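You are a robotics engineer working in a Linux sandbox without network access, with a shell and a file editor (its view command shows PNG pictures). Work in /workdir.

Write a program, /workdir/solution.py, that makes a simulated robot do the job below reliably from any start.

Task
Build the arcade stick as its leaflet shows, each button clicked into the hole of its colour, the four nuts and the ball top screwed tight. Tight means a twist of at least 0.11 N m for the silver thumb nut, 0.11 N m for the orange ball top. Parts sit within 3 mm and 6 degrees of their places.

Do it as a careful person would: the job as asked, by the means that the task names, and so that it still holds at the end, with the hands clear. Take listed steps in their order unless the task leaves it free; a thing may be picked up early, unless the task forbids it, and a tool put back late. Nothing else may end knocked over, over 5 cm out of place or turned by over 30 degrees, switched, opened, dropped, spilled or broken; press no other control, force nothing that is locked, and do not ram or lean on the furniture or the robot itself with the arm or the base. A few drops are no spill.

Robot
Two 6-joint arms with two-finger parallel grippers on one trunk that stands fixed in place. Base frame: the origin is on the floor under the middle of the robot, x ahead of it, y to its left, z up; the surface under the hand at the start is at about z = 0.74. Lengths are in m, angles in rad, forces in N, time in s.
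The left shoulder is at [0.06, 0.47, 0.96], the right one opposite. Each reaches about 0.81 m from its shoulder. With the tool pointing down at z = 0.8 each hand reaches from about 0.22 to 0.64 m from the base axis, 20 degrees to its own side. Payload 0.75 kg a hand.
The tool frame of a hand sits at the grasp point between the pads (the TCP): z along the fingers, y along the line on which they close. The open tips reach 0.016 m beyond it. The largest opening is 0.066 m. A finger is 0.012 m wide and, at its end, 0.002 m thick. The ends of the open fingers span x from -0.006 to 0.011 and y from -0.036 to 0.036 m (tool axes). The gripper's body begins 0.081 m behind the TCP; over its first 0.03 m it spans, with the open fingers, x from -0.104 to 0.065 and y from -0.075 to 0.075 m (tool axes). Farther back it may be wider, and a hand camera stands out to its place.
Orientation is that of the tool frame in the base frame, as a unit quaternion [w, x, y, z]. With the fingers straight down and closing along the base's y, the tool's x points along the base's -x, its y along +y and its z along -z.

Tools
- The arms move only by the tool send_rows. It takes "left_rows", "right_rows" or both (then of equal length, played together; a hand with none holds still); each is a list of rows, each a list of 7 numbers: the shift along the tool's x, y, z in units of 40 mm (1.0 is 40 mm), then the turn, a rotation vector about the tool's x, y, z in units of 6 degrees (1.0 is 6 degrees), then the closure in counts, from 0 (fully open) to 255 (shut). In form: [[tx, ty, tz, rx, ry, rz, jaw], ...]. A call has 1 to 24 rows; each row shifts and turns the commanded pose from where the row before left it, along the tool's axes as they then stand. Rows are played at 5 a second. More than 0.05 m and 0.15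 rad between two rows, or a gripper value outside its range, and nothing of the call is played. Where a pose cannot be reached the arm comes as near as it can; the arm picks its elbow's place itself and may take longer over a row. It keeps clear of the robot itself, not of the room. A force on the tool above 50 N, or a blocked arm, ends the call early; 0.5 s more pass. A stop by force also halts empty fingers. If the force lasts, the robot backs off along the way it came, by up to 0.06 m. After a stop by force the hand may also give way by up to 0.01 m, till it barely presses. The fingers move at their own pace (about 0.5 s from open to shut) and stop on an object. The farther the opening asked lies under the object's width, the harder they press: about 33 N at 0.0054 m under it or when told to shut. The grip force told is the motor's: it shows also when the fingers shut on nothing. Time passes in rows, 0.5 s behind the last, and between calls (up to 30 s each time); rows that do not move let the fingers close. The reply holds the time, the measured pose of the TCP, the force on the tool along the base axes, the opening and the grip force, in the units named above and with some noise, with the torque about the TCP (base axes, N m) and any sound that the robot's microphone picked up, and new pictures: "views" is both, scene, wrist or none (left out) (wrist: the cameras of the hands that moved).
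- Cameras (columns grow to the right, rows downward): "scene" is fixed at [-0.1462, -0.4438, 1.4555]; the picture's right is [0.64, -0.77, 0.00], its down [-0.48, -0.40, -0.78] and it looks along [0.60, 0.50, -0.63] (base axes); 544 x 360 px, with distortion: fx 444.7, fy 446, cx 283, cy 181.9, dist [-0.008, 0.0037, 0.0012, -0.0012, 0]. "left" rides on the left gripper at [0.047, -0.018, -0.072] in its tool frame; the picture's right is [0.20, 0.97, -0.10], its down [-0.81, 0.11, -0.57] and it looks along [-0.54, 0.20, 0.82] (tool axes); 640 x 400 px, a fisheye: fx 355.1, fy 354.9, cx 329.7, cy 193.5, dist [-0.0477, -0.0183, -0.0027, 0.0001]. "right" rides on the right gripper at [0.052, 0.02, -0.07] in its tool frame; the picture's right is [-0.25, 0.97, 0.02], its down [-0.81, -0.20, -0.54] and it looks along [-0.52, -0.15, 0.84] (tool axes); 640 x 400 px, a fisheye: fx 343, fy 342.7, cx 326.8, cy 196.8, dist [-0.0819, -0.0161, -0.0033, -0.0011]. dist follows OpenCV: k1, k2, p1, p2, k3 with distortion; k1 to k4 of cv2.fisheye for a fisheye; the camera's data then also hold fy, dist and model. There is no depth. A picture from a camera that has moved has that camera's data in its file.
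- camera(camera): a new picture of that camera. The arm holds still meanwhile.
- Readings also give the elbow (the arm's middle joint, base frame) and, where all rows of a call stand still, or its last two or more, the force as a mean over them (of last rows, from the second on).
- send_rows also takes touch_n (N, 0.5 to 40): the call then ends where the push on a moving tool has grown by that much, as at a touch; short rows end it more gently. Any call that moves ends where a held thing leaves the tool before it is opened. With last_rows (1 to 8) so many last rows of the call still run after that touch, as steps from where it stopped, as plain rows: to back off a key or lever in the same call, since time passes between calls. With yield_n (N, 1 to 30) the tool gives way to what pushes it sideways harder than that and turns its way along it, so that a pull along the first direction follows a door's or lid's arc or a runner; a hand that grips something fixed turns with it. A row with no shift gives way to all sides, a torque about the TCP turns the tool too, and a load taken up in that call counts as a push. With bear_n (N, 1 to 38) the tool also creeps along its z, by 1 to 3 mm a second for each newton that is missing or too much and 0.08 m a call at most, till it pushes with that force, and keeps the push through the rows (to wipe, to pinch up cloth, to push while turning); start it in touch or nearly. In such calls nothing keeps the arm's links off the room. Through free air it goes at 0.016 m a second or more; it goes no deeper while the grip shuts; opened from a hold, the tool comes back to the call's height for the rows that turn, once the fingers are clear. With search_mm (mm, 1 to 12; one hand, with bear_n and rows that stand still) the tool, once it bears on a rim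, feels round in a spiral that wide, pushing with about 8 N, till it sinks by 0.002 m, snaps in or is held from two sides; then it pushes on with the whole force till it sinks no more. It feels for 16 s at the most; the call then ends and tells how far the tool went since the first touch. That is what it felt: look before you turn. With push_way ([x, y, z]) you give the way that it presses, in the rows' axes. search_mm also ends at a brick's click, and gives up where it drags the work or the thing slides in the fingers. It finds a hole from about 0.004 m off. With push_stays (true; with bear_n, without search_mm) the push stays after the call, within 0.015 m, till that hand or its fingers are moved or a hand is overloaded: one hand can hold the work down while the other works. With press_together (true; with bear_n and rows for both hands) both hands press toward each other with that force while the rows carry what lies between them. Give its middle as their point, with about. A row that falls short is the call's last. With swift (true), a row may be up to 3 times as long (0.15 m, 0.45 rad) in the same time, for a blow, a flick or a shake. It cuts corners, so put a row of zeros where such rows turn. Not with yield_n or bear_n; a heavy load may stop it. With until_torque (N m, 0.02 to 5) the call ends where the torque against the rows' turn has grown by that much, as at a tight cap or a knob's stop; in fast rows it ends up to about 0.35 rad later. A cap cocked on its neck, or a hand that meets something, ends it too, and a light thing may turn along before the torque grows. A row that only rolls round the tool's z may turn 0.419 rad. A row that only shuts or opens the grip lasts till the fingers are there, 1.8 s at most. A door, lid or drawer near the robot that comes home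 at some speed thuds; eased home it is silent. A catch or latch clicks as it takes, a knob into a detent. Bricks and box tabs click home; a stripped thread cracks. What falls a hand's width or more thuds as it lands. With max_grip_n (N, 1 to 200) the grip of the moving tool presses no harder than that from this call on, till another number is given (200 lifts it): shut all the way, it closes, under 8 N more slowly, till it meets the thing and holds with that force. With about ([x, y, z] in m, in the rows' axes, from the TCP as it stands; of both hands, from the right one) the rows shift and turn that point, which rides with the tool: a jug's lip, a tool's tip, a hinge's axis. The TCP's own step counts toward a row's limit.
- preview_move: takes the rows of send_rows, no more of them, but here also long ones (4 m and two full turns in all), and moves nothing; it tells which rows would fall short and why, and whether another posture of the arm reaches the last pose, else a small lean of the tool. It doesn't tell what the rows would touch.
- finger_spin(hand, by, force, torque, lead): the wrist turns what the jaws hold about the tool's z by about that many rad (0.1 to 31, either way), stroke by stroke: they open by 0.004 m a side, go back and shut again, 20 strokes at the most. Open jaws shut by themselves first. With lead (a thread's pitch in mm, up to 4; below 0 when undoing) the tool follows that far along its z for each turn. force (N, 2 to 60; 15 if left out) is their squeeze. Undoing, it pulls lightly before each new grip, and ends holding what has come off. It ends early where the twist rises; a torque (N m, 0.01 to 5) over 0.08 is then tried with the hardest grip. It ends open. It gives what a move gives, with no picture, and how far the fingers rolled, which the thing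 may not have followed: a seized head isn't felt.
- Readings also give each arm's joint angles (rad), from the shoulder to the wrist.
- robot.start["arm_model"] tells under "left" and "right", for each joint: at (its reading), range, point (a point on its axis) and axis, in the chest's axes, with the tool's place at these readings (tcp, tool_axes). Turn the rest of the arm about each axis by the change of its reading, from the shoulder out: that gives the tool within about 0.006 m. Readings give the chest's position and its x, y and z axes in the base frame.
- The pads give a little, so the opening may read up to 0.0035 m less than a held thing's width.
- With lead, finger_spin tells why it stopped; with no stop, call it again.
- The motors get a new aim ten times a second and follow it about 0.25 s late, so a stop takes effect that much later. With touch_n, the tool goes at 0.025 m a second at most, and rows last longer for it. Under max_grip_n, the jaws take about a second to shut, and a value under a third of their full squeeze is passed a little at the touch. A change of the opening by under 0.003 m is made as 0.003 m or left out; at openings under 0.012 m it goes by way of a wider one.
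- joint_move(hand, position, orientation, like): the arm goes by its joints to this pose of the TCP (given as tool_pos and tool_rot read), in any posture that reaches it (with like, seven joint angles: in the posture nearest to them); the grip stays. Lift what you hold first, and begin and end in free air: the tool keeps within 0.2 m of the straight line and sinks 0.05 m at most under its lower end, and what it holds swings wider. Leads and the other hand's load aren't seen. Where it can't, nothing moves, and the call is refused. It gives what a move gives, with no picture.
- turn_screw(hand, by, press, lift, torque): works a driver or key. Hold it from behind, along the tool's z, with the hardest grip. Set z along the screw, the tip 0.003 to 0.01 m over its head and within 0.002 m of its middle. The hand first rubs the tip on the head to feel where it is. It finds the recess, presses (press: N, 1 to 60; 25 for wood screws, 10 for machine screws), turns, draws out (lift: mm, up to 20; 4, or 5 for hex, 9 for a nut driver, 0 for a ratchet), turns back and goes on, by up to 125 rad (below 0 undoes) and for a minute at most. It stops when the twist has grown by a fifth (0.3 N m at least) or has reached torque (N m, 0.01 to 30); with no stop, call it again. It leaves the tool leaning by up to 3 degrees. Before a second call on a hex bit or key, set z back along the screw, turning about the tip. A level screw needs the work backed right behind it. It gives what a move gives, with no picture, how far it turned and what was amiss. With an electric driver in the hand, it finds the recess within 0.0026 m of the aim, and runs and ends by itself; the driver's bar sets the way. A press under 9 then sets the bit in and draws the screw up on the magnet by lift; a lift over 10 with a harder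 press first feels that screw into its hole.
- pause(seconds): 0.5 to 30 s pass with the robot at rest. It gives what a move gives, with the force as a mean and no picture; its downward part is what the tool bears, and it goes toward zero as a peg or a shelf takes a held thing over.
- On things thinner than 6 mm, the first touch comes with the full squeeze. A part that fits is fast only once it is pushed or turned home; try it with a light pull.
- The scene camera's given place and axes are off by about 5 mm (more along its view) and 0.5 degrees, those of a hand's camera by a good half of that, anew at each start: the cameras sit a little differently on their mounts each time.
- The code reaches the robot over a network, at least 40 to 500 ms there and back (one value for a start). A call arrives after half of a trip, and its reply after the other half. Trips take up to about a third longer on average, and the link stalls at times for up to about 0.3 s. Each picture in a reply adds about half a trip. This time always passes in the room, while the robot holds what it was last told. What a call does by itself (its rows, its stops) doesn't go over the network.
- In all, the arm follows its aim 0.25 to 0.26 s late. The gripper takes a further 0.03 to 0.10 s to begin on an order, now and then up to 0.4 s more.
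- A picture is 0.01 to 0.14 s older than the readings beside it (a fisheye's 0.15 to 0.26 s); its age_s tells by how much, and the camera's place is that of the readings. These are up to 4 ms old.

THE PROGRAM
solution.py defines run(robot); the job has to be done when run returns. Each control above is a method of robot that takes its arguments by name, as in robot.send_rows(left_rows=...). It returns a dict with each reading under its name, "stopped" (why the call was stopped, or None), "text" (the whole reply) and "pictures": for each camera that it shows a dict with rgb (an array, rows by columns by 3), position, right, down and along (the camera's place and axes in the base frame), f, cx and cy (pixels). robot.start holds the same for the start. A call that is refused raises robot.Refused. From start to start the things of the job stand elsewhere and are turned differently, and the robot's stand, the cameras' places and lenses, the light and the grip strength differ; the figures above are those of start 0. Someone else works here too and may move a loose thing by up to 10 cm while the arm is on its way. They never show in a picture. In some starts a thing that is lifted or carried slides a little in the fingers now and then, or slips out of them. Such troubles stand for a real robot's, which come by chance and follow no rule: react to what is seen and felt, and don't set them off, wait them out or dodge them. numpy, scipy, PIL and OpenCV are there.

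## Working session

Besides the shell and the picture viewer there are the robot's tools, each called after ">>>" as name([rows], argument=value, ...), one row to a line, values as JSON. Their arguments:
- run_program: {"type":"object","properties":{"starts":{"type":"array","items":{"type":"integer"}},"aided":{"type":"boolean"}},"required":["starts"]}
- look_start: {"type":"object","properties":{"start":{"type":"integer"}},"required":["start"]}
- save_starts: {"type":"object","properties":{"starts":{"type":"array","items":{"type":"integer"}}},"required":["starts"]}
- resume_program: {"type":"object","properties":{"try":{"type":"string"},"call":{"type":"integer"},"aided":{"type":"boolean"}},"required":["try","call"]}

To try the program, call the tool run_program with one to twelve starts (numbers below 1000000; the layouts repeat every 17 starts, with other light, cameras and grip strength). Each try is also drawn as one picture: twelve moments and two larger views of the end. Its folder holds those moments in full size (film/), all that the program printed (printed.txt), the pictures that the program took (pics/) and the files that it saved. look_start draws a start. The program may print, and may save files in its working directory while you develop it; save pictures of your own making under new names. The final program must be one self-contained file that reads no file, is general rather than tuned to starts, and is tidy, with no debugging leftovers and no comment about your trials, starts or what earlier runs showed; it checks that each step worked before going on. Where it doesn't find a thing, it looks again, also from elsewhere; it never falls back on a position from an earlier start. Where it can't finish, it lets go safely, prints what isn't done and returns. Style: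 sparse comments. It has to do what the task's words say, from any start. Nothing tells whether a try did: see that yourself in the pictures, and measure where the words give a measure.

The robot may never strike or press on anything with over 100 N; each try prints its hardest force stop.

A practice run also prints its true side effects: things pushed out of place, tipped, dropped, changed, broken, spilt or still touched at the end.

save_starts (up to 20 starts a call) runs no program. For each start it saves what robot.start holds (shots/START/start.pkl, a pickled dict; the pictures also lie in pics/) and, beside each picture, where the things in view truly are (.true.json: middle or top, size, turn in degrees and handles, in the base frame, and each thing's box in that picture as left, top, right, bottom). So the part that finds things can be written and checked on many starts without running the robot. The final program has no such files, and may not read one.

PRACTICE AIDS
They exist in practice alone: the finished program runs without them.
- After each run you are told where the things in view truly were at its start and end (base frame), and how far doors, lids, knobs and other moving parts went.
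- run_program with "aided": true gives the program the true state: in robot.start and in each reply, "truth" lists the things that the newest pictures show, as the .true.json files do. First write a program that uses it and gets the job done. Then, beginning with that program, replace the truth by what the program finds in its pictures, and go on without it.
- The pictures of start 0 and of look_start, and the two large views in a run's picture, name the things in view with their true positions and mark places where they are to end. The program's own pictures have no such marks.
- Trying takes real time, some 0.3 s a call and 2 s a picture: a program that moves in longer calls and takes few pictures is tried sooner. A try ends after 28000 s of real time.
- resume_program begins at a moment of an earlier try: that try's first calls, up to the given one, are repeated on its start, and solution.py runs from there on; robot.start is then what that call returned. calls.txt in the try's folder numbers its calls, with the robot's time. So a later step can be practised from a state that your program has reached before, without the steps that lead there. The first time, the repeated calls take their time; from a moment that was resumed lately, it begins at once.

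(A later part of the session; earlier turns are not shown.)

```bash
cd /workdir && cat src/a_base.py src/b_shapes.py src/c_view.py
```

```text
"""Assembles the arcade stick in the order of its leaflet, guided by the two hand cameras."""
import copy
import functools
import itertools
import time

import cv2
import numpy as np
from scipy import ndimage
from scipy.spatial.transform import Rotation

MM = 1e-3
DEG = np.pi / 180
EX, EY, UP = np.eye(3)
FLAT = EX + EY


def vec(*values):
    return np.array(values, float)


def first(items):
    return items[0]


def norm(v):
    return np.linalg.norm(v, axis=-1)


def unit(v):
    return v / (norm(v)[..., None] + 1e-12)


def turn(v):
    return cv2.Rodrigues(np.asarray(v, float))[0]


def turn_of(matrix):
    return Rotation.from_matrix(matrix).as_rotvec()


def turn_onto(a, b):
    axis = np.cross(a, b)
    return turn(unit(axis) * np.arctan2(norm(axis), a @ b))


def wrap(angle, period=2 * np.pi):
    return (angle + period / 2) % period - period / 2


def heading(v):
    return np.arctan2(v[..., 1], v[..., 0])


class Pose:
    def __init__(self, p=(0, 0, 0), R=None):
        self.p = np.array(p, float)
        self.R = np.eye(3) if R is None else R

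    def __call__(self, points):
        return np.asarray(points) @ self.R.T + self.p

    def __matmul__(self, other):
        return Pose(self(other.p), self.R @ other.R)

    def __add__(self, shift):
        return Pose(self.p + shift, self.R)

    def __sub__(self, shift):
        return Pose(self.p - shift, self.R)

    @property
    def inv(self):
        return Pose(-self.p @ self.R, self.R.T)

    @property
    def axis(self):
        return self.R[..., 2]

    @property
    def yaw(self):
        return heading(self.R[:, 0])

    @property
    def tilt(self):
        return np.arccos(np.clip(self.R[..., 2, 2], -1, 1))

    def turned(self, R, about=None):
        about = self.p if about is None else about
        return Pose(about + R @ (self.p - about), R @ self.R)

    def toward(self, other, share):
        return Pose(self.p + share * (other.p - self.p), turn(share * turn_of(other.R @ self.R.T)) @ self.R)


def flat_pose(p, yaw=0.0):
    return Pose(p, turn(UP * yaw))


LENS_LIMIT = 1.08
GAMMA = 2.2
DARKER, LIGHTER, OTHER = vec(1, 1, 1) / 3, -vec(1, 1, 1) / 3, vec(0, 0, 0)


def ring(radius, z, centre=(0, 0), count=48):
    a = np.arange(count) * 2 * np.pi / count
    return np.c_[centre[0] + radius * np.cos(a), centre[1] + radius * np.sin(a), np.full(count, z)]


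def lathe(*profile, centre=(0, 0)):
    return np.vstack([ring(radius, z, centre) for radius, z in profile])


def box(xs, ys, zs):
    return np.array(list(itertools.product(xs, ys, zs)), float)


def edge_rows(points, tangent, contrast, facing):
    """One row per edge point: place, direction, the colour change to its right, and the face that shows it."""
    return np.stack(np.broadcast_arrays(points, tangent, contrast, facing), 1)


def round_edge(radius, z, contrast, centre=(0, 0), count=32, facing=UP):
    points = ring(radius, z, centre, count)
    return edge_rows(points, np.cross(facing, points - vec(*centre, z)), contrast, facing)


def straight_edge(a, b, contrast, count, facing=0 * UP):
    a, b = vec(*a), vec(*b)
    share = (np.arange(count) + 1) / (count + 1)
    return edge_rows(a + share[:, None] * (b - a), b - a, contrast, facing)


def sides(xs, ys, z):
    corners = np.array([(xs[0], ys[0], z), (xs[1], ys[0], z), (xs[1], ys[1], z), (xs[0], ys[1], z)], float)
    return zip(corners, np.roll(corners, -1, 0))


def square_edges(xs, ys, z, contrast, pitch):
    return np.vstack([straight_edge(a, b, contrast, int(norm(b - a) / pitch)) for a, b in sides(xs, ys, z)])


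def wall_edges(xs, ys, zs, pitch, outward=1):
    """The lower and upper edges of a box's upright faces, which are darker than what lies flat."""
    rows = []
    for a, b in sides(xs, ys, zs[0]):
        a, b = (a, b)[::outward]
        facing, rise, count = unit(np.cross(b - a, UP)), UP * (zs[1] - zs[0]), int(norm(b - a) / pitch)
        rows += [straight_edge(a, b, DARKER, count, facing), straight_edge(b + rise, a + rise, DARKER, count, facing)]
    return np.vstack(rows)


class Shape:
    """The edges by which a thing is seen: its lines and the outline of its convex solids."""

    def __init__(self, size, solids=(), lines=(), outline=None, count=60, tint=None, well=None, blinds=()):
        self.solids = [s * size for s in solids]
        self.blinds = [np.array([b.min(0) + 0.1, b.max(0) - 0.1]) * size for b in blinds]
        self.lines = np.vstack([np.zeros((0, 4, 3)), *lines]) * vec(size, 1, 1, 1)[:, None]
        self.outline, self.count, self.tint = outline, count, tint
        points = np.vstack(self.solids or [self.lines[:, 0]])
        self.radius, self.height = norm(points[:, :2]).max(), points[:, 2].max()
        self.middle = UP * self.height / 2
        self.well = None if well is None else vec(*well) * size

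    def edges(self, eye):
        points, facing = self.lines[:, 0], self.lines[:, 3]
        sight = unit(eye - points)
        shown = (sight * facing).sum(1) >= 0.2 * norm(facing)
        if self.well is not None:
            at_rim = points + sight * (self.well[2] - points[:, 2:]) / np.maximum(sight[:, 2:], 0.01)
            shown &= (abs(at_rim) < self.well - 2 * MM)[:, :2].all(1) | (abs(points) > self.well - 0.1 * MM).any(1)
        for corners in self.blinds:
            passage = (corners[:, None] - points) / (sight + 1e-9)
            shown &= np.maximum(passage.min(0).max(1), 0) > passage.max(0).min(1)
        rows = self.lines[shown]
        if self.outline is not None:
            rows = np.vstack([rows, self.silhouette(eye)])
        return rows[:, 0], rows[:, 1], rows[:, 2]

    def silhouette(self, eye):
        axes = turn_onto(UP, unit(eye - self.solids[0].mean(0)))
        hulls = []
        for solid in self.solids:
            c = (solid - eye) @ axes
            flat = c[:, :2] / np.maximum(-c[:, 2:], 1e-3)
            order = cv2.convexHull(flat.astype(np.float32), returnPoints=False).ravel()
            order = np.r_[order, order[0]]
            hulls.append((solid[order], flat[order]))
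        spacing = max(norm(np.diff(corner, axis=0)).sum() for corner, _ in hulls) / self.count
        points, tangents = [], []
        for corner, flat in hulls:
            side = np.diff(corner, axis=0)
            arc = np.r_[0, np.cumsum(norm(np.cross(side, unit(corner[1:] - eye))) + 1e-9)]
            at = np.arange(spacing / 2, arc[-1], spacing)
            k = np.searchsorted(arc, at) - 1
            p = corner[k] + side[k] * ((at - arc[k]) / np.diff(arc)[k])[:, None]
            c = (p - eye) @ axes
            xy = c[:, :2] / np.maximum(-c[:, 2:], 1e-3)
            shown = np.ones(len(p), bool)
            for _, other in hulls:
                if other is not flat:
                    d, rel = np.diff(other, axis=0), xy[:, None] - other[:-1]
                    shown &= (d[:, 0] * rel[..., 1] - d[:, 1] * rel[..., 0] < 0).any(1)
            points.append(p[shown])
            tangents.append(side[k][shown])
        return edge_rows(np.vstack(points), np.vstack(tangents), self.outline, 0 * UP)

    def strength(self, profile, contrast):
        change = profile[:, 4:] - profile[:, :-4]
        if self.tint is not None:
            like = (profile / (profile.sum(-1, keepdims=True) + 30)) @ self.tint
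            drop = ndimage.uniform_filter1d(like[:, :-4] - like[:, 4:], 5, axis=1)
            return np.sqrt(norm(change) * 300 * np.maximum(drop, 0))
        signed = (change * contrast[:, None]).sum(-1)
        return np.where(contrast.any(1)[:, None], signed, norm(change) / 1.7)


class View:
    """A hand camera's picture with the best estimate of where it was taken."""

    def __init__(self, picture, arm, joints):
        self.rgb = cv2.GaussianBlur(np.float32(picture["rgb"] * arm.gain) ** GAMMA, (0, 0), 0.7) ** (1 / GAMMA)
        self.focal = vec(picture["f"], picture["fy"])
        self.centre = vec(picture["cx"], picture["cy"])
        self.dist = np.r_[np.asarray(picture["dist"])[3::-1], 1.0]
        self.arm, self.joints, self.play = arm, joints, np.zeros(6)
        self.pose = self.tool = self.opening = None
        self.free = np.ones(self.rgb.shape[:2], np.uint8)

    def project(self, points):
        c = (np.asarray(points) - self.pose.p) @ self.pose.R
        r = np.hypot(c[..., 0], c[..., 1]) + 1e-12
        angle = np.arctan2(r, c[..., 2])
        bent = np.where(angle < LENS_LIMIT, angle * np.polyval(self.dist, angle ** 2), angle + 1)
        return c[..., :2] * (bent / r)[..., None] * self.focal + self.centre

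    def ray(self, pixels):
        d = (np.asarray(pixels) - self.centre) / self.focal
        table = np.linspace(0, 1.25, 250)
        angle = np.interp(norm(d), table * np.polyval(self.dist, table ** 2), table)[..., None]
        return np.concatenate([unit(d) * np.sin(angle), np.cos(angle)], -1) @ self.pose.R.T

    def at_height(self, pixels, z):
        d = self.ray(pixels)
        return self.pose.p + d * ((z - self.pose.p[2]) / np.minimum(d[..., 2:], -1e-3))

    def cover(self, solids, grow=0):
        """Which pixels these convex solids cover."""
        mask = np.zeros(self.rgb.shape[:2], np.uint8)
        for solid in solids:
            c = (solid - self.pose.p) @ turn_onto(UP, unit(solid.mean(0) - self.pose.p))
            flat = (c[:, :2] / np.maximum(c[:, 2:], 1e-3)).astype(np.float32)
            corner = solid[cv2.convexHull(flat, returnPoints=False).ravel()]
            share = np.linspace(0, 1, 12 if len(corner) < 12 else 2)[:, None]
            rim = corner[:, None] + share * (np.roll(corner, -1, 0) - corner)[:, None]
            cv2.fillPoly(mask, [(self.project(rim.reshape(-1, 3)) * 8).astype(np.int32)], 1, shift=3)
        return cv2.dilate(mask, np.ones((2 * grow + 1,) * 2)) > 0

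    def without(self, solids, grow=1):
        view = copy.copy(self)
        view.free = self.free * ~self.cover(solids, grow)
        return view

    def mask_fingers(self):
        rows, columns = np.indices(self.rgb.shape[:2])
        radius = np.hypot(columns - self.centre[0], rows - self.centre[1])
        fingers = self.cover([self.tool(solid) for solid in finger_solids(self.opening)], 1)
        self.free = ((radius < 0.47 * self.rgb.shape[1]) & ~fingers).astype(np.uint8)

    def sample(self, points):
        return self.pixels(self.project(points))

    def pixels(self, uv):
        uv = np.float32(uv)
        return (cv2.remap(self.rgb, uv, None, cv2.INTER_LINEAR, borderMode=cv2.BORDER_REPLICATE),
                cv2.remap(self.free, uv, None, cv2.INTER_NEAREST) > 0)

    def agreement(self, shape, pose, shifts, width):
        """How many of the shape's edge points show an edge, for each shift of its pose."""
        eye, middle = self.pose.p, pose(shape.middle)
        local, tangent, contrast = (part[::2] for part in shape.edges(pose.inv(eye)))
        across = unit(np.cross(pose(local) - eye, tangent @ pose.R.T)) * width
        slide = (self.project(middle + shifts) - self.project(middle))[:, None]
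        (inner, free), (outer, also) = (self.pixels(self.project(pose(local) + way * across) + slide) for way in (-1, 1))
        change = outer - inner
        strength = np.where(contrast.any(1), (change * contrast).sum(-1), norm(change) / 1.7).clip(0)
        return np.where(free & also, strength / (strength + 25), 0.25).mean(1)

    def marks(self, shape, pose, reach):
        """Finds the shape's edges within reach pixels; each is a plane through the camera."""
        eye = self.pose.p
        local, tangent, contrast = shape.edges(pose.inv(eye))
        points, tangent = pose(local), tangent @ pose.R.T
        pixel = norm(points - eye)[:, None] / self.focal[0]
        across = unit(np.cross(points - eye, tangent)) * pixel
        along = unit(np.cross(across, points - eye)) * pixel
        steps = np.arange(-reach - 2, reach + 2.01, 0.5)
        line = points[:, None] + across[:, None] * steps[:, None]
        profile, free = self.sample(line)
        profile = (profile + self.sample(line + 1.3 * along[:, None])[0]
                   + self.sample(line - 1.3 * along[:, None])[0]) / 3
        free = ndimage.minimum_filter1d(free, 7, axis=1)[:, 2:-2]
        steps = steps[2:-2]
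        strength = shape.strength(profile, contrast) * free
        peak = np.zeros(strength.shape, bool)
        peak[:, 1:-1] = ((strength[:, 1:-1] >= strength[:, :-2]) & (strength[:, 1:-1] > strength[:, 2:])
                         & free[:, :-2] & free[:, 2:])
        best = np.argmax(strength * peak * np.exp(-0.5 * (steps / reach) ** 2), 1).clip(1, len(steps) - 2)
        index = np.arange(len(best))
        height = (strength * peak)[index, best]
        # The lens blurs light, not pixel values, so the edge's exact place is taken from linear brightness.
        way = np.where(contrast.any(1)[:, None], contrast, profile[index, best + 4] - profile[index, best])
        light = (profile ** GAMMA * way[:, None]).sum(-1)
        rise = light[:, 4:] - light[:, :-4]
        best = np.argmax(rise * (abs(np.arange(len(steps)) - best[:, None]) <= 2), 1).clip(1, len(steps) - 2)
        low, top, high = (rise[index, best + k] for k in (-1, 0, 1))
        offset = steps[best] + 0.25 * np.clip((high - low) / np.maximum(2 * top - low - high, 1e-6), -1, 1)
        seen = free[:, len(steps) // 2]
        weight = np.minimum(height / np.clip(4 + 0.2 * profile[index, best + 2].mean(-1), 10, 20), 1)
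        found = seen & (weight > 0.3)
        normal = unit(np.cross(points + across * offset[:, None] - eye, tangent)) @ self.pose.R
        return Marks(self, local[found], normal[found], weight[found], seen.sum(), len(seen))


class Marks:
    def __init__(self, view, local, normal, weight, seen, total):
        self.view, self.local, self.normal, self.weight = view, local, normal, weight
        self.seen, self.total = seen, total

    def residual(self, pose):
        """Edge errors in pixels, the edge points and the errors' gradients at them."""
        points = pose(self.local)
        sight = points - self.view.pose.p
        slope = self.normal @ self.view.pose.R.T * (self.view.focal[0] / norm(sight))[:, None]
        return (slope * sight).sum(1), points, slope


class Fit:
    """Moves a shape until its edges lie on those of the pictures; slack bounds each shift and turn."""

    def __init__(self, views, shape, pose, slack, reaches=(10, 6, 3, 2), frame=None):
        frame = Pose(pose(shape.middle)) if frame is None else frame
        pivot, axes = pose.inv(frame.p), frame.R
        # After the pose come the edges' swell and, among several pictures, each one's own small shift.
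        prior = 1 / np.r_[slack, 0.15, [(0.6 if len(views) > 1 else 0.001) * MM] * 3 * len(views)] ** 2
        moved = np.zeros(len(prior))
        self.pose, self.support, self.share, self.marks = pose, 0.0, 0.0, []
        for reach in reaches:
            marks = [view.marks(shape, pose, reach) for view in views]
            sure = np.concatenate([[]] + [m.weight for m in marks])
            if len(sure) < 6:
                return
            source = np.repeat(np.eye(len(views)), [len(m.weight) for m in marks], axis=0)
            for _ in range(4):
                error, points, slope = (np.concatenate(x) for x in zip(*(m.residual(pose) for m in marks)))
                J = np.c_[slope @ axes, np.cross(points - pose(pivot), slope) @ axes, np.ones(len(error)),
                          (source[:, :, None] * slope[:, None]).reshape(len(error), -1)]
                error += J[:, 6:] @ moved[6:]
                weight = sure / (1 + (error / (0.3 * reach)) ** 2) * 6 / (1 + len(sure) / 100)
                H = (J.T * weight) @ J + np.diag(prior)
                step = -np.linalg.solve(H, (J.T * weight) @ error + prior * moved)
                moved += step
                pose = pose.turned(turn(axes @ step[3:6]), pose(pivot)) + axes @ step[:3]
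        seen = sum(m.seen for m in marks)
        self.pose, self.marks = pose, marks
        self.support = float((sure * np.exp(-(error + J @ step) ** 2)).sum() / seen)
        self.share = seen / sum(m.total for m in marks)
        self.doubt = np.sqrt(np.diag(np.linalg.inv(H)))[:6]


def scan(views, shape, poses, shifts, width):
    """Each pose at its best shift, the most promising first."""
    scores = [sum(view.agreement(shape, pose, shifts, width) for view in views) for pose in poses]
    ranked = sorted(zip(scores, poses), key=lambda item: -item[0].max())
    return [pose + shifts[score.argmax()] for score, pose in ranked]
```

```bash
cd /workdir && cat src/d_kin.py src/e_parts.py src/f_calib.py; cat mk.py dev/harness.py dev/full.py dev/drop.py dev/lg.sh dev/ed.py
```

```text
UPPER_ARM, FOREARM, HAND, LONGEST = vec(0.06, 0, 0.3), 0.3, 0.2, 0.598
JOINT_AXES = (UP, EY, EY, UP, EY, UP)
JOINT_LOW = vec(-2.85, -1.45, 0.48, -1.95, 0.2, -2.89)
JOINT_HIGH = vec(2.85, 1.21, 2.65, 1.95, 2.04, 2.89)
JOINT_SPARE = vec(0.15, 0.01, 0.15, 0.15, 0.12, 0.12)
FINGERTIP = vec(3, 0, 16) * MM


def finger_solids(opening):
    """Convex pieces of both fingers in the tool frame."""
    tip = np.vstack([box((-2, 7.9), (0, 2), (16,)), box((-18.6, 17), (4.5, 22.3), (-30,))])
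    root = np.vstack([box((-17, 16.5), (3.5, 22), (-24,)), box((-20, 19), (4, 27), (-33,)),
                      box((-26, 26), (4, 29), (-45, -52)), box((-26, 22), (4, 20), (-75,))])
    return [(solid * MM + EY * opening / 2) * vec(1, side, 1) for solid in (tip, root) for side in (1, -1)]


def finger_outline(opening):
    y = opening / 2 / MM
    sides = (((-18.6, y + 4.55, -30), (-2, y, 16), 20), ((-1.5, y, 16.1), (7.4, y, 16.1), 8),
             ((7.9, y + 1.95, 16), (14.7, y + 17.2, -18.5), 20))
    return Shape(MM, lines=[straight_edge(a * vec(1, side, 1), b * vec(1, side, 1), -side * DARKER, count)
                            for a, b, count in sides for side in (1, -1)])


class Linkage:
    """One arm's geometry, its joints' zero errors and the place of its camera."""

    def __init__(self, start, side):
        self.side = side
        self.signs = vec(-1, 1, 1, -1, 1, -1) if side == "left" else np.ones(6)
        self.shoulder = vec(*start["arm_model"][side]["point"][1]) + start["chest position"]
        self.offsets, self.gain = np.zeros(6), np.ones(3)
        self.told_mount = self.told_tool(start).inv @ self.told_camera(start["pictures"][side])
        self.mount = self.told_mount

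    def told_tool(self, reading):
        joints = np.delete(reading[self.side + "_joint angles"], 2) * self.signs
        return Pose(reading[self.side + "_tool_pos"], self.forward(joints).R)

    @staticmethod
    def told_camera(picture):
        return Pose(picture["position"], turn(turn_of(np.c_[picture["right"], picture["down"], picture["along"]])))

    def frames(self, q):
        pose, frames = Pose(self.shoulder), []
        for axis, angle, link in zip(JOINT_AXES, q, (0 * UP, UPPER_ARM, FOREARM * UP, 0 * UP, 0 * UP, HAND * UP)):
            frames.append((pose.p, pose.R @ axis))
            R = pose.R @ turn(axis * angle)
            pose = Pose(pose.p + R @ link, R)
        return pose, np.array(frames)

    def forward(self, q):
        return self.frames(q)[0]

    def inverse(self, pose):
        wrist = pose.p - HAND * pose.axis - self.shoulder
        upper, kink = norm(UPPER_ARM), np.arctan2(UPPER_ARM[0], UPPER_ARM[2])
        bend = np.arccos(np.clip((norm(wrist) ** 2 - upper ** 2 - FOREARM ** 2) / (2 * upper * FOREARM), -1, 1))
        lean = (np.arctan2(norm(wrist[..., :2]), wrist[..., 2])
                - np.arctan2(FOREARM * np.sin(bend), upper + FOREARM * np.cos(bend)))
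        W = Rotation.from_euler("ZY", np.stack([heading(wrist), lean + bend], -1)).inv().as_matrix() @ pose.R
        return np.stack([heading(wrist), lean - kink, bend + kink, heading(W[..., 2]),
                         np.arccos(np.clip(W[..., 2, 2], -1, 1)), np.arctan2(W[..., 2, 1], -W[..., 2, 0])], -1)

    def margins(self, pose):
        q = self.inverse(pose) - self.offsets
        return np.minimum(q - JOINT_LOW, JOINT_HIGH - q)

    def stretch(self, pose):
        return norm(pose.p - HAND * pose.axis - self.shoulder)

    def drawn_in(self, pose):
        """The pose, shifted toward the shoulder if it is beyond the arm's length."""
        wrist = pose.p - HAND * pose.axis - self.shoulder
        return pose - unit(wrist * FLAT) * max(norm(wrist[:2]) - np.sqrt(LONGEST ** 2 - wrist[2] ** 2), 0)

    def view(self, picture, opening):
        view = View(picture, self, self.inverse(self.told_camera(picture) @ self.told_mount.inv))
        view.opening = opening
        self.settle(view)
        return view

    def settle(self, view):
        view.tool = self.forward(view.joints + self.offsets + view.play)
        view.pose = view.tool @ self.mount

    def find_mount(self, views):
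        """The fingers stay put in the picture while the room changes, which shows where the camera sits."""
        steady = copy.copy(views[0])
        steady.rgb = np.percentile([view.rgb for view in views], 75, axis=0).astype(np.float32)
        steady.pose, steady.free = self.told_mount, np.ones_like(steady.free)
        fit = Fit([steady], finger_outline(steady.opening), Pose(), [3 * MM] * 3 + [0.3 * DEG] * 3,
                  (30, 25, 10, 4, 2))
        if fit.support > 0.6:
            self.mount = fit.pose.inv @ self.told_mount


# Sizes in mm at full scale. The case's x runs from the lever to the buttons, its y toward the white button.
RIM, FLOOR, FEET, PLATE, STUD_TOP, MAT = 43, 3, 2, 3, 56.5, 8
SEAT, PINS, PIN_BED = (-72, 0), (36, 0), 8
STUDS = [(x, y) for y in (-65, 65) for x in (-110, 110)]
HOLES = ([(colour, (x, y - row)) for colour, x, y in (("red", -20, 10), ("yellow", 16, 22), ("green", 52, 22),
                                                      ("blue", 88, 18)) for row in (0, 38)] + [("white", (34, 60))])
COLLAR_TOP, SHOULDER, SHAFT_TOP = 38.5, 73, 83
PARTS = {"board": 1, "lever": 1, "ball": 1, "red": 2, "yellow": 2, "green": 2, "blue": 2,
         "washer": 1, "white": 1, "sleeve": 1, "nut": 4}
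BUTTONS = ("red", "yellow", "green", "blue", "white")
SCREWED, REVERSIBLE = ("nut", "ball"), ("nut", "sleeve")
TINTS = {"red": vec(1, -0.6, -0.4), "yellow": vec(0.6, 0.4, -1.4), "green": vec(-0.7, 1, -0.6),
         "blue": vec(-0.5, -0.5, 1), "ball": vec(1, -0.2, -0.8)}
RING_CHANNEL = {"red": EX, "yellow": EX, "green": vec(-0.4, 1, 0), "blue": vec(-0.2, 0, 1), "white": DARKER}


def case_shape(size):
    inside = wall_edges((-122.4, 122.4), (-77.4, 77.4), (FLOOR, RIM), 10, -1)
    lines = [wall_edges((-125, 125), (-80, 80), (0, RIM), 14), inside[inside[:, 0, 2] < RIM / 2]]
    lines += [square_edges((x - 4, x + 4), (-14, 14), PIN_BED, LIGHTER, 3.4) for x in (PINS[0] - 33, PINS[0] + 33)]
    for rib in (vec(26.6, 28.4), vec(-28.4, -26.6)):
        for xs, ys in ((SEAT[0] + rib, (-18, 18)), (SEAT[0] + vec(-18, 18), rib)):
            walls = wall_edges(xs, ys, (FLOOR, 13), 6)
            lines += [walls[walls[:, 0, 2] < 8], square_edges(xs, ys, 13, LIGHTER, 6)]
    return Shape(size, [box((-125, 125), (-80, 80), (0, RIM))], lines, vec(-1.5, 1.5, 0), 90, well=(125, 80, RIM))


def panel_shape(size):
    lines = [straight_edge(a, b, -UP, 24) for a, b in list(sides((-125, 125), (-38, 80), PLATE))[1:]]
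    lines += [straight_edge((125, y - 9.6, PLATE), (-125, y + 9.6, PLATE), EX, 24) for y in (-47.85, -54.45)]
    lines += [round_edge(12, PLATE, vec(-0.3, 0.3, 0.7), SEAT), round_edge(28.1, PLATE, EX, SEAT, 48)]
    lines += [round_edge(3, PLATE, DARKER, stud, 12) for stud in STUDS[2:]]
    for colour, place in HOLES:
        lines.append(round_edge(12 if colour == "white" else 15, PLATE, RING_CHANNEL[colour], place, 20))
        if colour != "white":
            lines.append(round_edge(17.8, PLATE, UP if colour in ("red", "yellow") else EX, place, 20))
    return Shape(size, [box((-125, 125), (-80, 80), (0, PLATE))], lines)


def board_shape(size):
    plugs = ((8, 15), (-15, -8))
    lines = [round_edge(2.5, 1.6, EX, (x, 0), 16) for x in (-33, 33)]
    for ys in plugs:
        lines += [square_edges((-22, 22), ys, 11.5, LIGHTER, 3.4)]
        lines += [straight_edge(a, b, vec(0.6, -1, 0), int(norm(b - a) / 3.4), unit(np.cross(b - a, UP)))
                  for a, b in sides((-22, 22), ys, 1.6)]
    blocks = [box((-22, 22), ys, (1.6, 11.5)) for ys in plugs]
    return Shape(size, [box((-40, 40), (-18, 18), (0, 1.6))] + blocks, lines, OTHER, blinds=blocks)


def lever_shape(size):
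    solids = [box((-26, 26), (-26, 26), (0, 33.5)), lathe((4.5, 33.5), (4.5, SHOULDER)),
              lathe((3, SHOULDER), (3, SHAFT_TOP))]
    return Shape(size, solids, [round_edge(9, COLLAR_TOP, LIGHTER, count=12), wall_edges((-26, 26), (-26, 26), (0, 33), 5),
                                square_edges((-26, 26), (-26, 26), 33.5, OTHER, 2.5)])


def button_shape(size, radius, tint):
    solids = [lathe((radius, 20.3), (radius, 21.6), (radius - 1.2, 23)), lathe((radius - 2.6, 0), (radius - 2.6, 20.3)),
              lathe((radius - 4.5, 23), (radius - 4.5, 26), (radius / 3, 28))]
    return Shape(size, solids, outline=OTHER, tint=tint)


def tube_shape(size, radius, height, bore, outline, rim=None):
    lines = []
    for z, facing in ((height, UP), (0, -UP)):
        lines.append(round_edge(bore, z, DARKER if height > bore else OTHER, count=20, facing=facing))
        if rim is not None:
            lines.append(round_edge(radius, z, rim, count=40, facing=facing))
    return Shape(size, [lathe((radius, 0), (radius, height))], lines, outline)


def part_shapes(scale):
    size = scale * MM
    sphere = lathe(*[(17.1 * np.sin(a), 17 - 17.1 * np.cos(a)) for a in np.linspace(0.1, 3.1, 20)])
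    shapes = {colour: button_shape(size, 13.5 if colour == "white" else 16.5, TINTS.get(colour)) for colour, _ in HOLES}
    return dict(shapes, case=case_shape(size), panel=panel_shape(size), board=board_shape(size),
                lever=lever_shape(size), ball=Shape(size, [sphere], outline=OTHER, tint=TINTS["ball"]),
                sleeve=tube_shape(size, 6.5, 32, 5, DARKER), washer=tube_shape(size, 18, 2, 7.5, OTHER),
                nut=tube_shape(size, 9.3, 14, 2.6, OTHER, OTHER))


class Thing:
    def __init__(self, kind, pose, shapes):
        self.kind, self.pose, self.shapes = kind, pose, shapes
        self.name = kind + " button" * (kind in BUTTONS)
        self.seat, self.turned, self.pressed = None, 0.0, 0

    @property
    def shape(self):
        return self.shapes[self.kind]

    @property
    def solids(self):
        return [self.pose(solid) for solid in self.shape.solids]

    @property
    def middle(self):
        return self.pose(self.shape.middle)

    @property
    def toppled(self):
        return self.pose.tilt > 0.5

    @property
    def squared(self):
        """The pose stood plumb or, for a part on its side, rolled until its y is level."""
        if np.sin(self.pose.tilt) < 0.5:
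            plumb, pivot = (-UP, 0.7) if self.toppled else (UP, 1.5)
            return self.pose.turned(turn_onto(self.pose.axis, plumb), self.pose(pivot * self.shape.middle))
        return Pose(self.pose.p, turn(UP * heading(self.pose.axis)) @ turn(EY * self.pose.tilt))


ZERO_SPREAD = vec(1.5, 1.5, 1.5, 2, 2, 4) * DEG
MOUNT_SPREAD = np.r_[[0.4 * MM] * 3, [0.25 * DEG] * 3]
PLAY_SPREAD = 0.03 * DEG


def adjust(sightings, rounds=(30, 15, 8, 4, 2, 1, 1, 0.7, 0.7)):
    """Fits the arms' zero errors, the things' poses and their common size to all (thing, marks) at once."""
    arms = list(dict.fromkeys(marks.view.arm for _, marks in sightings))
    views = list(dict.fromkeys(marks.view for _, marks in sightings))
    things = list(dict.fromkeys(thing for thing, _ in sightings))
    spreads = ([(arm, np.r_[ZERO_SPREAD, MOUNT_SPREAD]) for arm in arms] + [(v, [PLAY_SPREAD] * 6) for v in views]
               + [(thing, [0.1, 0.1, 0.05, 0.3, 0.3]) for thing in things] + [("size", [0.05])])
    ends = np.cumsum([len(spread) for _, spread in spreads])
    index = {key: np.arange(end - len(spread), end) for (key, spread), end in zip(spreads, ends)}
    prior = 1 / np.concatenate([spread for _, spread in spreads]) ** 2
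    state = np.zeros(len(prior))
    for arm in arms:
        state[index[arm][:6]] = arm.offsets
    for view in views:
        state[index[view]] = view.play
    for tolerance in rounds:
        H, gradient = np.diag(prior), prior * state
        for thing, marks in sightings:
            view = marks.view
            error, points, slope = marks.residual(thing.pose)
            error += state[index[thing][4]]
            frames = view.arm.frames(view.joints + view.arm.offsets)[1]
            joints = -np.column_stack([np.cross(points - at, slope) @ axis for at, axis in frames])
            J = np.c_[joints, -slope @ view.tool.R, -np.cross(points - view.tool(FINGERTIP), slope) @ view.tool.R,
                      joints, slope, np.cross(points - thing.pose.p, slope)[:, 2], np.ones(len(error)),
                      (slope * (points - thing.pose.p)).sum(1)]
            columns = np.r_[index[view.arm], index[view], index[thing], index["size"]]
            weight = marks.weight / (tolerance ** 2 + error ** 2) * 2 / (1 + len(error) / 100)
            weight /= 1 + (np.median(abs(error)) / tolerance) ** 2
            H[np.ix_(columns, columns)] += (J.T * weight) @ J
            gradient[columns] += (J.T * weight) @ error
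        step = -np.linalg.solve(H, gradient)
        state += step
        for arm in arms:
            change = step[index[arm]]
            arm.offsets = arm.offsets + change[:6]
            arm.mount = arm.mount.turned(turn(change[9:]), FINGERTIP) + change[6:9]
        for view in views:
            view.play = state[index[view]]
            view.arm.settle(view)
        for thing in things:
            thing.pose = thing.pose.turned(turn(UP * step[index[thing][3]])) + step[index[thing][:3]]
        for _, marks in sightings:
            marks.local = marks.local * np.exp(step[-1])
    return np.exp(state[-1])
import sys,glob,zlib,base64
s=''.join(open(f).read() for f in sorted(glob.glob('/workdir/src/[a-z]_*.py')))
if len(sys.argv)>1:
    s+=open('/workdir/dev/harness.py').read()+open(sys.argv[1]).read()+'\n'
    for a in sys.argv[2:]: s+=('STATE=%r'%base64.b64encode(zlib.compress(open(a,'rb').read())) if a.endswith('.pkl') else a)+'\n'
else: s=''.join(l for l in s.splitlines(True) if '# DEV' not in l)
compile(s,'solution.py','exec'); open('/workdir/solution.py','w').write(s)


import pickle, time, sys
np.set_printoptions(precision=2, suppress=True, linewidth=200)
class Tap:
    def __init__(s, robot):
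        s.robot, s.start, s.Refused, s.n = robot, robot.start, robot.Refused, 0
        s.f = open('calls.pkl', 'wb'); s.dump('start', {}, robot.start); s.last = robot.start
    def dump(s, name, kw, r):
        r = dict(r); r['pictures'] = {k: dict(p, rgb=cv2.imencode('.png', np.asarray(p['rgb']), [16, 1])[1]) for k, p in (r.get('pictures') or {}).items()}
        pickle.dump((name, kw, r), s.f); s.f.flush()
    def __getattr__(s, name):
        if name.startswith('__'): raise AttributeError(name)
        def f(**kw):
            s.n += 1
            try: r = getattr(s.robot, name)(**kw)
            except s.Refused as e: s.dump(name, kw, {'refused': str(e)}); raise
            s.dump(name, kw, r)
            if 'clock' in r: s.last = r
            if name != 'camera' and extra(r) not in ('', 'Done.'): log('      >>', name, extra(r)[:400])
            return r
        return f
    def __reduce__(s): return (dict, ())
def extra(r):
    return ' | '.join(l for l in r['text'].split('\n') if not l.startswith(('clock', 'left_', 'right_', 'chest', 'stops so far', 'left joints', 'right joints')))
TAP = None; NOTE = [0]; T0 = time.time()
def log(*a):
    a = [round(float(x), 3) if isinstance(x, (float, np.floating)) else x for x in a]
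    with open('log.txt', 'a') as f: print(f"{TAP.n}@{TAP.last['clock']:.0f}", *a, file=f)
def note(tag, view, thing, fit, *more):
    NOTE[0] += 1; s = 2
    im = cv2.resize(view.rgb.clip(0, 255).astype(np.uint8), None, fx=s, fy=s, interpolation=cv2.INTER_CUBIC)
    cs, _ = cv2.findContours(cv2.resize(view.free, None, fx=s, fy=s, interpolation=0), cv2.RETR_LIST, cv2.CHAIN_APPROX_SIMPLE); cv2.drawContours(im, cs, -1, (120, 120, 255), 1)
    for u in (view.project(fit.pose(thing.shape.edges(fit.pose.inv(view.pose.p))[0])) + .5) * s - .5: cv2.circle(im, tuple((u * 16).astype(int).tolist()), 28, (255, 0, 255), -1, cv2.LINE_AA, 4)
    cv2.putText(im, f'{NOTE[0]} {tag} {thing.kind} {fit.support:.2f}', (10, 40), 0, 1.2, (255, 255, 0), 2)
    with open('notes.pkl', 'ab') as f: pickle.dump((NOTE[0], TAP.n, tag, thing.kind, (thing.pose.p, thing.pose.R), (fit.pose.p, fit.pose.R), (view.pose.p, view.pose.R), np.packbits(view.free)), f)
    cv2.imwrite(f'n{NOTE[0]:03d}.jpg', im[..., ::-1], [1, 80])
    log(f'   #{NOTE[0]}', tag, thing.kind, f'{fit.support:.2f}/{fit.share:.2f}', (fit.pose(thing.shape.middle) - thing.middle) / MM, (turn_of(fit.pose.R @ thing.pose.R.T) / DEG).round(1), *more)
def begin(robot, state=None):
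    global TAP
    TAP = Tap(robot)
    if state is None: return Job(TAP)
    import base64, zlib
    TAP.n, NOTE[0], job = Unp(io.BytesIO(zlib.decompress(base64.b64decode(state)))).load()
    for a in job.arms: a.robot = TAP
    job.world.resize(1)
    return job
import io
class Pk(pickle.Pickler):
    def persistent_id(s, o): return o.__name__ if isinstance(o, type) and o.__module__ == Pose.__module__ else None
class Unp(pickle.Unpickler):
    def persistent_load(s, n): return globals()[n]
def setback(job, e):
    log('SETBACK', e)
def checkpoint(job):
    for a in job.arms: a.last_view = copy.copy(a.last_view); a.last_view.rgb = np.zeros_like(a.last_view.rgb)
    with open(f'state{TAP.n}.pkl', 'wb') as f: Pk(f).dump((TAP.n, NOTE[0], job))
    log('CHECKPOINT', round(time.time() - T0))
STATE = None
def get(job, t, p, rest=0):
    W = job.world; seat = Pose(vec(*p) * W.size)
    for a in job.arms:
        if a.load is t:
            n = SYMMETRY.get(t.kind, 24); y = (W.case.pose.inv @ t.pose).yaw
            return a, getattr(job, 'seat', flat_pose(seat.p, y - wrap(y, 2 * np.pi / n)))
    a, job.seat = job.fetch(t, seat + rest * W.size * UP); job.seat = job.seat - rest * W.size * UP; checkpoint(job); return a, job.seat
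def tr(name,z=.765):
    if 'truth' not in TAP.last: return ''
    r=TAP.camera(camera='scene'); return [(t['centre'],t['yaw'],t['tilt'],t['foot_top_z'][0]) for t in r['truth'] if any(n in t['name'] for n in name.split()) and t['centre'][2]>z]
def run(robot):
    import traceback
    job=begin(robot,STATE)
    try: job.build()
    except Trouble as e: log('GIVING UP',e)
    except Exception: log('CRASH',traceback.format_exc()); return
    job.retire(); log('END',[s.kind for st in job.stages for s in st if not s.done],round(time.time()-T0))
DROPS=('red','yellow','green','blue','white','sleeve','washer','ball'); SKIP=(3,)
def run(robot):
    import traceback
    job=begin(robot,STATE); rng=np.random.default_rng(int(robot.start['left_tool_pos'][0]*1e4)); seen=set()
    for i in SKIP:
        for s in job.stages[i]: s.done=True
    old=Job.lower
    def lower(self,arm,seat,entry,release):
        key=(arm.load.kind,*seat.p.round(3))
        if arm.load.kind in DROPS and key not in seen:
            seen.add(key); g=self.world.case.pose@seat@arm.hold.inv+entry+.03*UP; u=rng.uniform(.15,.7)
            p=arm.tool.toward(g,u); p.p[2]=g.p[2]
            if np.isfinite(strain(arm,p)): self.travel(arm,p)
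            log('DROP',arm.load.kind,arm.tool.p/MM); arm.grip(min(arm.opening+.01,WIDEST)); arm.grip(0); raise Trouble('dropped')
        return old(self,arm,seat,entry,release)
    Job.lower=lower
    try: job.build()
    except Trouble as e: log('GIVING UP',e)
    except Exception: log('CRASH',traceback.format_exc()); return
    job.retire(); log('END',[s.kind for st in job.stages for s in st if not s.done],round(time.time()-T0))
#!/bin/bash
# lg.sh run from to [extra grep -v pattern]
f=$(ls -d /workdir/runs/${1/_/_start}*|head -1)/log.txt
awk -F@ -v a=${2:-0} -v b=${3:-99999} '$1+0>=a && $1+0<=b' $f | grep -v "CHECKP\|[se] stops so far\|swing\|${4:-zzzz}" | sed 's/  */ /g; s/\[ /[/g; s/ \]/]/g; s/\(\.[0-9][0-9]\)[0-9]*/\1/g' | cut -c1-${W:-170}
import glob,re
def path(k): return glob.glob(f'/workdir/src/{k}_*.py')[0] if len(k)==1 else '/workdir/'+k
def sub(k,a,b,n=1):
    p=path(k); s=open(p).read(); assert s.count(a)>=1,('missing',a); assert n==0 or s.count(a)==n,('many',a,s.count(a)); open(p,'w').write(s.replace(a,b))
def span(s,name):
    m=list(re.finditer(r'^( *)(@.*\n *)?(def|class) '+name+r'\b',s,re.M)); assert len(m)==1,(name,len(m)); m=m[0]
    e=re.compile(r'\n+ {0,%d}\S'%len(m.group(1))).search(s,m.end())
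    return m.start(),(e.start()+1 if e else len(s))
def put(k,name,text):
    "replace a def/class by text"
    p=path(k); s=open(p).read(); a,b=span(s,name); text=text.strip('\n')
    open(p,'w').write(s[:a]+text+'\n'+s[b:] if text else s[:a].rstrip('\n')+'\n'+s[b:])
def after(k,name,text):
    p=path(k); s=open(p).read(); a,b=span(s,name); text=text.strip('\n')
    open(p,'w').write(s[:b]+('\n' if text[0]==' ' else '\n\n')+text+'\n'+s[b:])
```

```bash
cd /workdir && sed -i "s/'stops so far', 'left joints'/'stops so far', 'hardest press', 'left joints'/" dev/harness.py && sed -i 's/CHECKP\\|/CHECKP\\|hardest press\\|/' dev/lg.sh && grep -n "hardest press" runs/036_start128/log.txt | head -3 | cut -c1-300; W=150 dev/lg.sh 036_128 0 9999 '  at \|hold \|work \|pressed' | head -150
```

```text
163:496@971       >> send_rows the right forearm leant on something, up to 47 N | hardest press of base, trunk or arm so far: 46 N | stops so far: 1 | stopped in row 17 (right hand): the arm was blocked; the commanded pose is now the measured one
165:497@973       >> send_rows the right forearm leant on something, up to 4 N | hardest press of base, trunk or arm so far: 46 N | stops so far: 1
168:498@974       >> send_rows hardest press of base, trunk or arm so far: 46 N | stops so far: 1
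45@80 survey 20 0.95 [array([1.14, -0.12, 0.31, -2.98, 1.48, -1.43]), array([-0.81, -0.3 , 0.72, 2.24, 0.97, -0.91])]
45@80 LEG board right 0 False [566.81 -204.97 749.58] [343. -175. 742.] 10.54
47@101 #1 refind board 0.86/0.79 [-0.81 -0.04 1.11] [0. -0.4 0.1] 0.86
50@106 gripped board 27.7 28.76 [-1.62 -0.71 0.73]
55@118 bare 1.0 0.87
59@126 LEG board left 40 True [343.63 -174.85 742.] [548.4 59.82 751.59] 7.40
64@140 #4 refind board 0.92/0.79 [2.04 0.25 1.68] [-0.2 0.2 0.1] 0.91
69@148 gripped board 33.1 28.76 [0.71 0.43 0.7]
69@148 SETBACK the fingers missed the board
70@150 LEG board left 40 True [345.67 -174.6 743.68] [548.4 59.82 751.59] 8.54
72@153 #5 refind board 0.93/0.80 [0.48 0.98 0.25] [-0.2 0.2 0.2] 0.93
78@162 gripped board 33.1 28.76 [2.06 -0.04 0.52]
78@162 SETBACK the fingers missed the board
79@164 LEG board left 40 True [346.15 -173.61 743.93] [548.4 59.82 751.59] 10.44
81@167 #6 refind board 0.93/0.80 [0.57 0.74 -0.14] [-0.2 0.1 -0.1] 0.93
84@172 gripped board 27.7 28.76 [-1.46 -1.32 0.18]
97@196 #11 inspect board 0.76/1.00 [-0.39 0.2 0.4] [-0.1 0. -0.1]
97@196 LEG lever right 16 False [556.22 -75.75 741.36] [430. 41. 742.] 4.24
101@210 #12 refind lever 0.86/0.97 [1.86 -1.17 -0.2] [0. -0.1 0.3] 0.86
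107@220 gripped lever 7.9 8.62 [1.14 0.7 1.16]
111@224 bare 1.0 0.87
115@233 LEG lever left 8 True [431.43 39.88 742.] [572.45 159.86 747.22] 0.54
118@242 #15 refind lever 0.83/0.97 [-0.01 1.15 -0.7] [0. 0.2 -0.5] 0.82
124@251 gripped lever 7.9 8.62 [1.86 -0.63 2.63]
163@326 #24 inspect lever 0.75/1.00 [0.4 -0.38 0.24] [0. 0.1 -0.2]
163@326 LEG panel left 16 True [585.66 346.11 756.2] [555.67 93.94 785.52] 1.57
165@331 #25 refind panel 0.89/0.73 [-0.38 0.3 0.37] [0.1 0.1 0.1] 0.89
169@337 gripped panel 15.1 15.25 [-0.06 -0.5 -0.75]
172@341 >> send_rows stopped in row 3 (left hand): the held thing left the tool; the commanded pose is now the measured one
172@341 SETBACK the left arm: stopped in row 3 (left hand): the held thing left the tool; the commanded pose is now the measured one
220@427 review case 0.67 0.78 [0.17 0.11 -0.18]
220@427 review panel 0.89 0.84 [-5.66 3.22 -0.8]
220@427 looked around [('panel', [580.0, 350.0, 756.0], 0)] 20
220@427 LEG panel left 16 True [579.62 349.63 755.76] [555.83 94.06 785.34] 1.58
222@440 #27 refind panel 0.91/0.70 [-0.77 0.22 0.75] [0.1 0.1 0.1] 0.90
227@447 gripped panel 15.1 15.25 [0.02 -0.1 -0.27]
239@466 #30 inspect panel 0.88/0.74 [-0.14 0.07 0.76] [0. 0.1 0.1]
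239@466 LEG red left 16 True [335.44 -46.91 742.82] [569.34 110.66 781.01] 1.28
241@470 #31 refind red 0.80/1.00 [1.12 -1.16 0.44] [-0.1 -0.1 2.8] 0.79
245@476 gripped red 29.9 31.64 [0.73 -0.28 2.03]
248@481 DROP red [378.8 -17.21 849.15]
250@483 SETBACK dropped
296@568 review panel 0.87 0.80 [-0.41 -0.03 -0.4]
296@568 looked around [('red', [533.0, 119.0, 769.0], 0), ('red', [489.0, -265.0, 742.0], 2)] 20
296@568 LEG red right 0 False [488.59 -265.46 741.85] [355. -61. 742.] 3.92
298@580 #33 refind red 0.84/1.00 [0.32 -0.45 0.36] [0. -0. 6.5] 0.83
301@585 gripped red 29.9 31.64 [-0. 0.46 0.58]
305@590 bare 0.98 0.83
309@597 LEG red left 16 True [357.09 -61.73 742.] [568.94 110.62 780.62] 1.30
312@607 #36 refind red 0.79/1.00 [1.31 -1.25 0.62] [-0. 0.1 1.4] 0.78
318@616 gripped red 29.9 31.64 [1.26 -0.34 3.02]
334@643 >> send_rows heard: snap
340@652 SETBACK the red button did not click
346@662 SETBACK the red button did not click
347@664 LEG yellow left 24 True [311.75 -115.67 742.72] [572.86 74.46 781.05] 1.98
349@668 #40 refind yellow 0.82/1.00 [1.7 -1.37 0.18] [0.1 -0.1 1.9] 0.81
352@673 gripped yellow 30.2 31.64 [1.43 1.47 1.09]
355@677 DROP yellow [406.68 -44.75 849.55]
357@680 SETBACK dropped
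403@764 review panel 0.86 0.80 [-1.26 0.44 0.04]
403@764 looked around [('yellow', [412.0, -123.0, 742.0], 2), ('yellow', [418.0, -36.0, 756.0], 85)] 20
403@764 LEG yellow right 0 False [411.63 -122.59 741.94] [349. -100. 742.] 4.56
405@777 #42 refind yellow 0.00/0.00 [0. 7.91 0.] [0. 0. 0.] 0.0
405@777 SETBACK the yellow button is not where it was
451@862 review panel 0.85 0.79 [0.28 0.1 -0.33]
451@862 looked around [('yellow', [348.0, -179.0, 742.0], 1), ('yellow', [419.0, -36.0, 756.0], 84)] 20
451@862 LEG yellow right 0 False [348.24 -178.98 742.41] [352. -109. 742.] 4.65
453@875 #43 refind yellow 0.86/1.00 [-0.05 -0.31 0.28] [0.1 -0.2 -1.6] 0.86
457@882 gripped yellow 29.9 31.64 [-0.4 0.94 0.22]
461@886 bare 0.98 0.83
465@893 LEG yellow left 24 True [352.5 -110.03 742.] [571.86 74.97 780.78] 1.91
468@903 #46 refind yellow 0.79/1.00 [2.13 -1.02 0.58] [-0.1 -0.1 1.] 0.78
473@910 gripped yellow 30.2 31.64 [-1.29 -0.19 0.75]
489@941 >> send_rows heard: snap
490@943 LEG yellow right -88 False [419.43 -35.54 755.88] [400.54 -128.57 755.7] 8.69
493@955 #50 refind yellow 0.64/1.00 [-1.31 -0.85 -0.72] [6.1 -2.5 -1.4] 0.64
496@971 SETBACK the right arm: stopped in row 17 (right hand): the arm was blocked; the commanded pose is now the measured one
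497@973 LEG green left 24 True [437.09 -83.48 742.53] [564.65 42.01 781.18] 2.95
504@991 #51 refind green 0.41/1.00 [1.27 -0.7 0.71] [-0.1 0.1 -0.9] 0.41
507@996 gripped green 29.9 31.64 [1.12 0.44 0.83]
509@998 DROP green [437.83 -82.85 808.36]
511@1000 SETBACK dropped
557@1086 review panel 0.85 0.78 [-0.5 -0.37 -0.67]
557@1086 looked around [('green', [323.0, -252.0, 736.0], 2), ('green', [437.0, -83.0, 742.0], 2)] 20
557@1086 LEG green left 24 True [437.78 -84.14 742.17] [564.14 41.64 780.5] 2.98
560@1100 #53 refind green 0.39/1.00 [1.54 -0.72 0.6] [-0.3 0.2 -2.6] 0.38
560@1100 SETBACK the green button is not where it was
606@1186 review panel 0.88 0.81 [-0.4 -0.15 0.45]
606@1186 looked around [('green', [323.0, -251.0, 736.0], 3), ('green', [437.0, -83.0, 745.0], 3)] 20
606@1186 LEG green left 32 True [437.7 -83.26 744.64] [563.7 41.48 780.95] 4.05
608@1198 #54 refind green 0.50/1.00 [-0.36 0.18 0.01] [0.3 0. 1.9] 0.5
614@1208 gripped green 30.2 31.64 [2.44 0.24 2.42]
643@1265 LEG green right -36 True [323.16 -252.14 735.92] [529.7 49.03 780.94] 4.03
647@1277 #60 refind green 0.75/1.00 [-0.19 -0.03 0.25] [-0.1 0.2 0.7] 0.75
650@1282 gripped green 29.9 31.64 [-1.58 -0.48 -0.69]
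653@1289 DROP green [453.16 -55.06 845.55]
655@1291 SETBACK dropped
702@1380 review panel 0.84 0.78 [-1.4 0.77 -0.13]
702@1380 looked around [('green', [466.0, -57.0, 742.0], 1)] 20
702@1380 LEG blue right 32 True [481.79 -191.73 743.2] [552.22 8.84 780.71] 3.02
705@1395 #62 refind blue 0.81/1.00 [-0.19 -0.2 -0.49] [-0. -0. -0.5] 0.81
708@1400 gripped blue 29.9 31.64 [0.17 -0.41 0.4]
711@1405 DROP blue [506.18 -122.29 849.5]
713@1407 SETBACK dropped
760@1494 review panel 0.84 0.78 [0.15 0.11 -0.12]
760@1494 looked around [('blue', [553.0, 9.0, 769.0], 0), ('blue', [517.0, 17.0, 769.0], 0)] 20
765@1512 SETBACK the blue button did not click
770@1521 SETBACK the blue button did not click
775@1530 SETBACK the blue button did not click
781@1540 SETBACK the blue button did not click
787@1550 SETBACK the blue button did not click
787@1550 GIVING UP the blue button did not click
789@1557 END ['red', 'yellow', 'green', 'blue', 'blue', 'white', 'sleeve', 'washer', 'ball'] 1659
```

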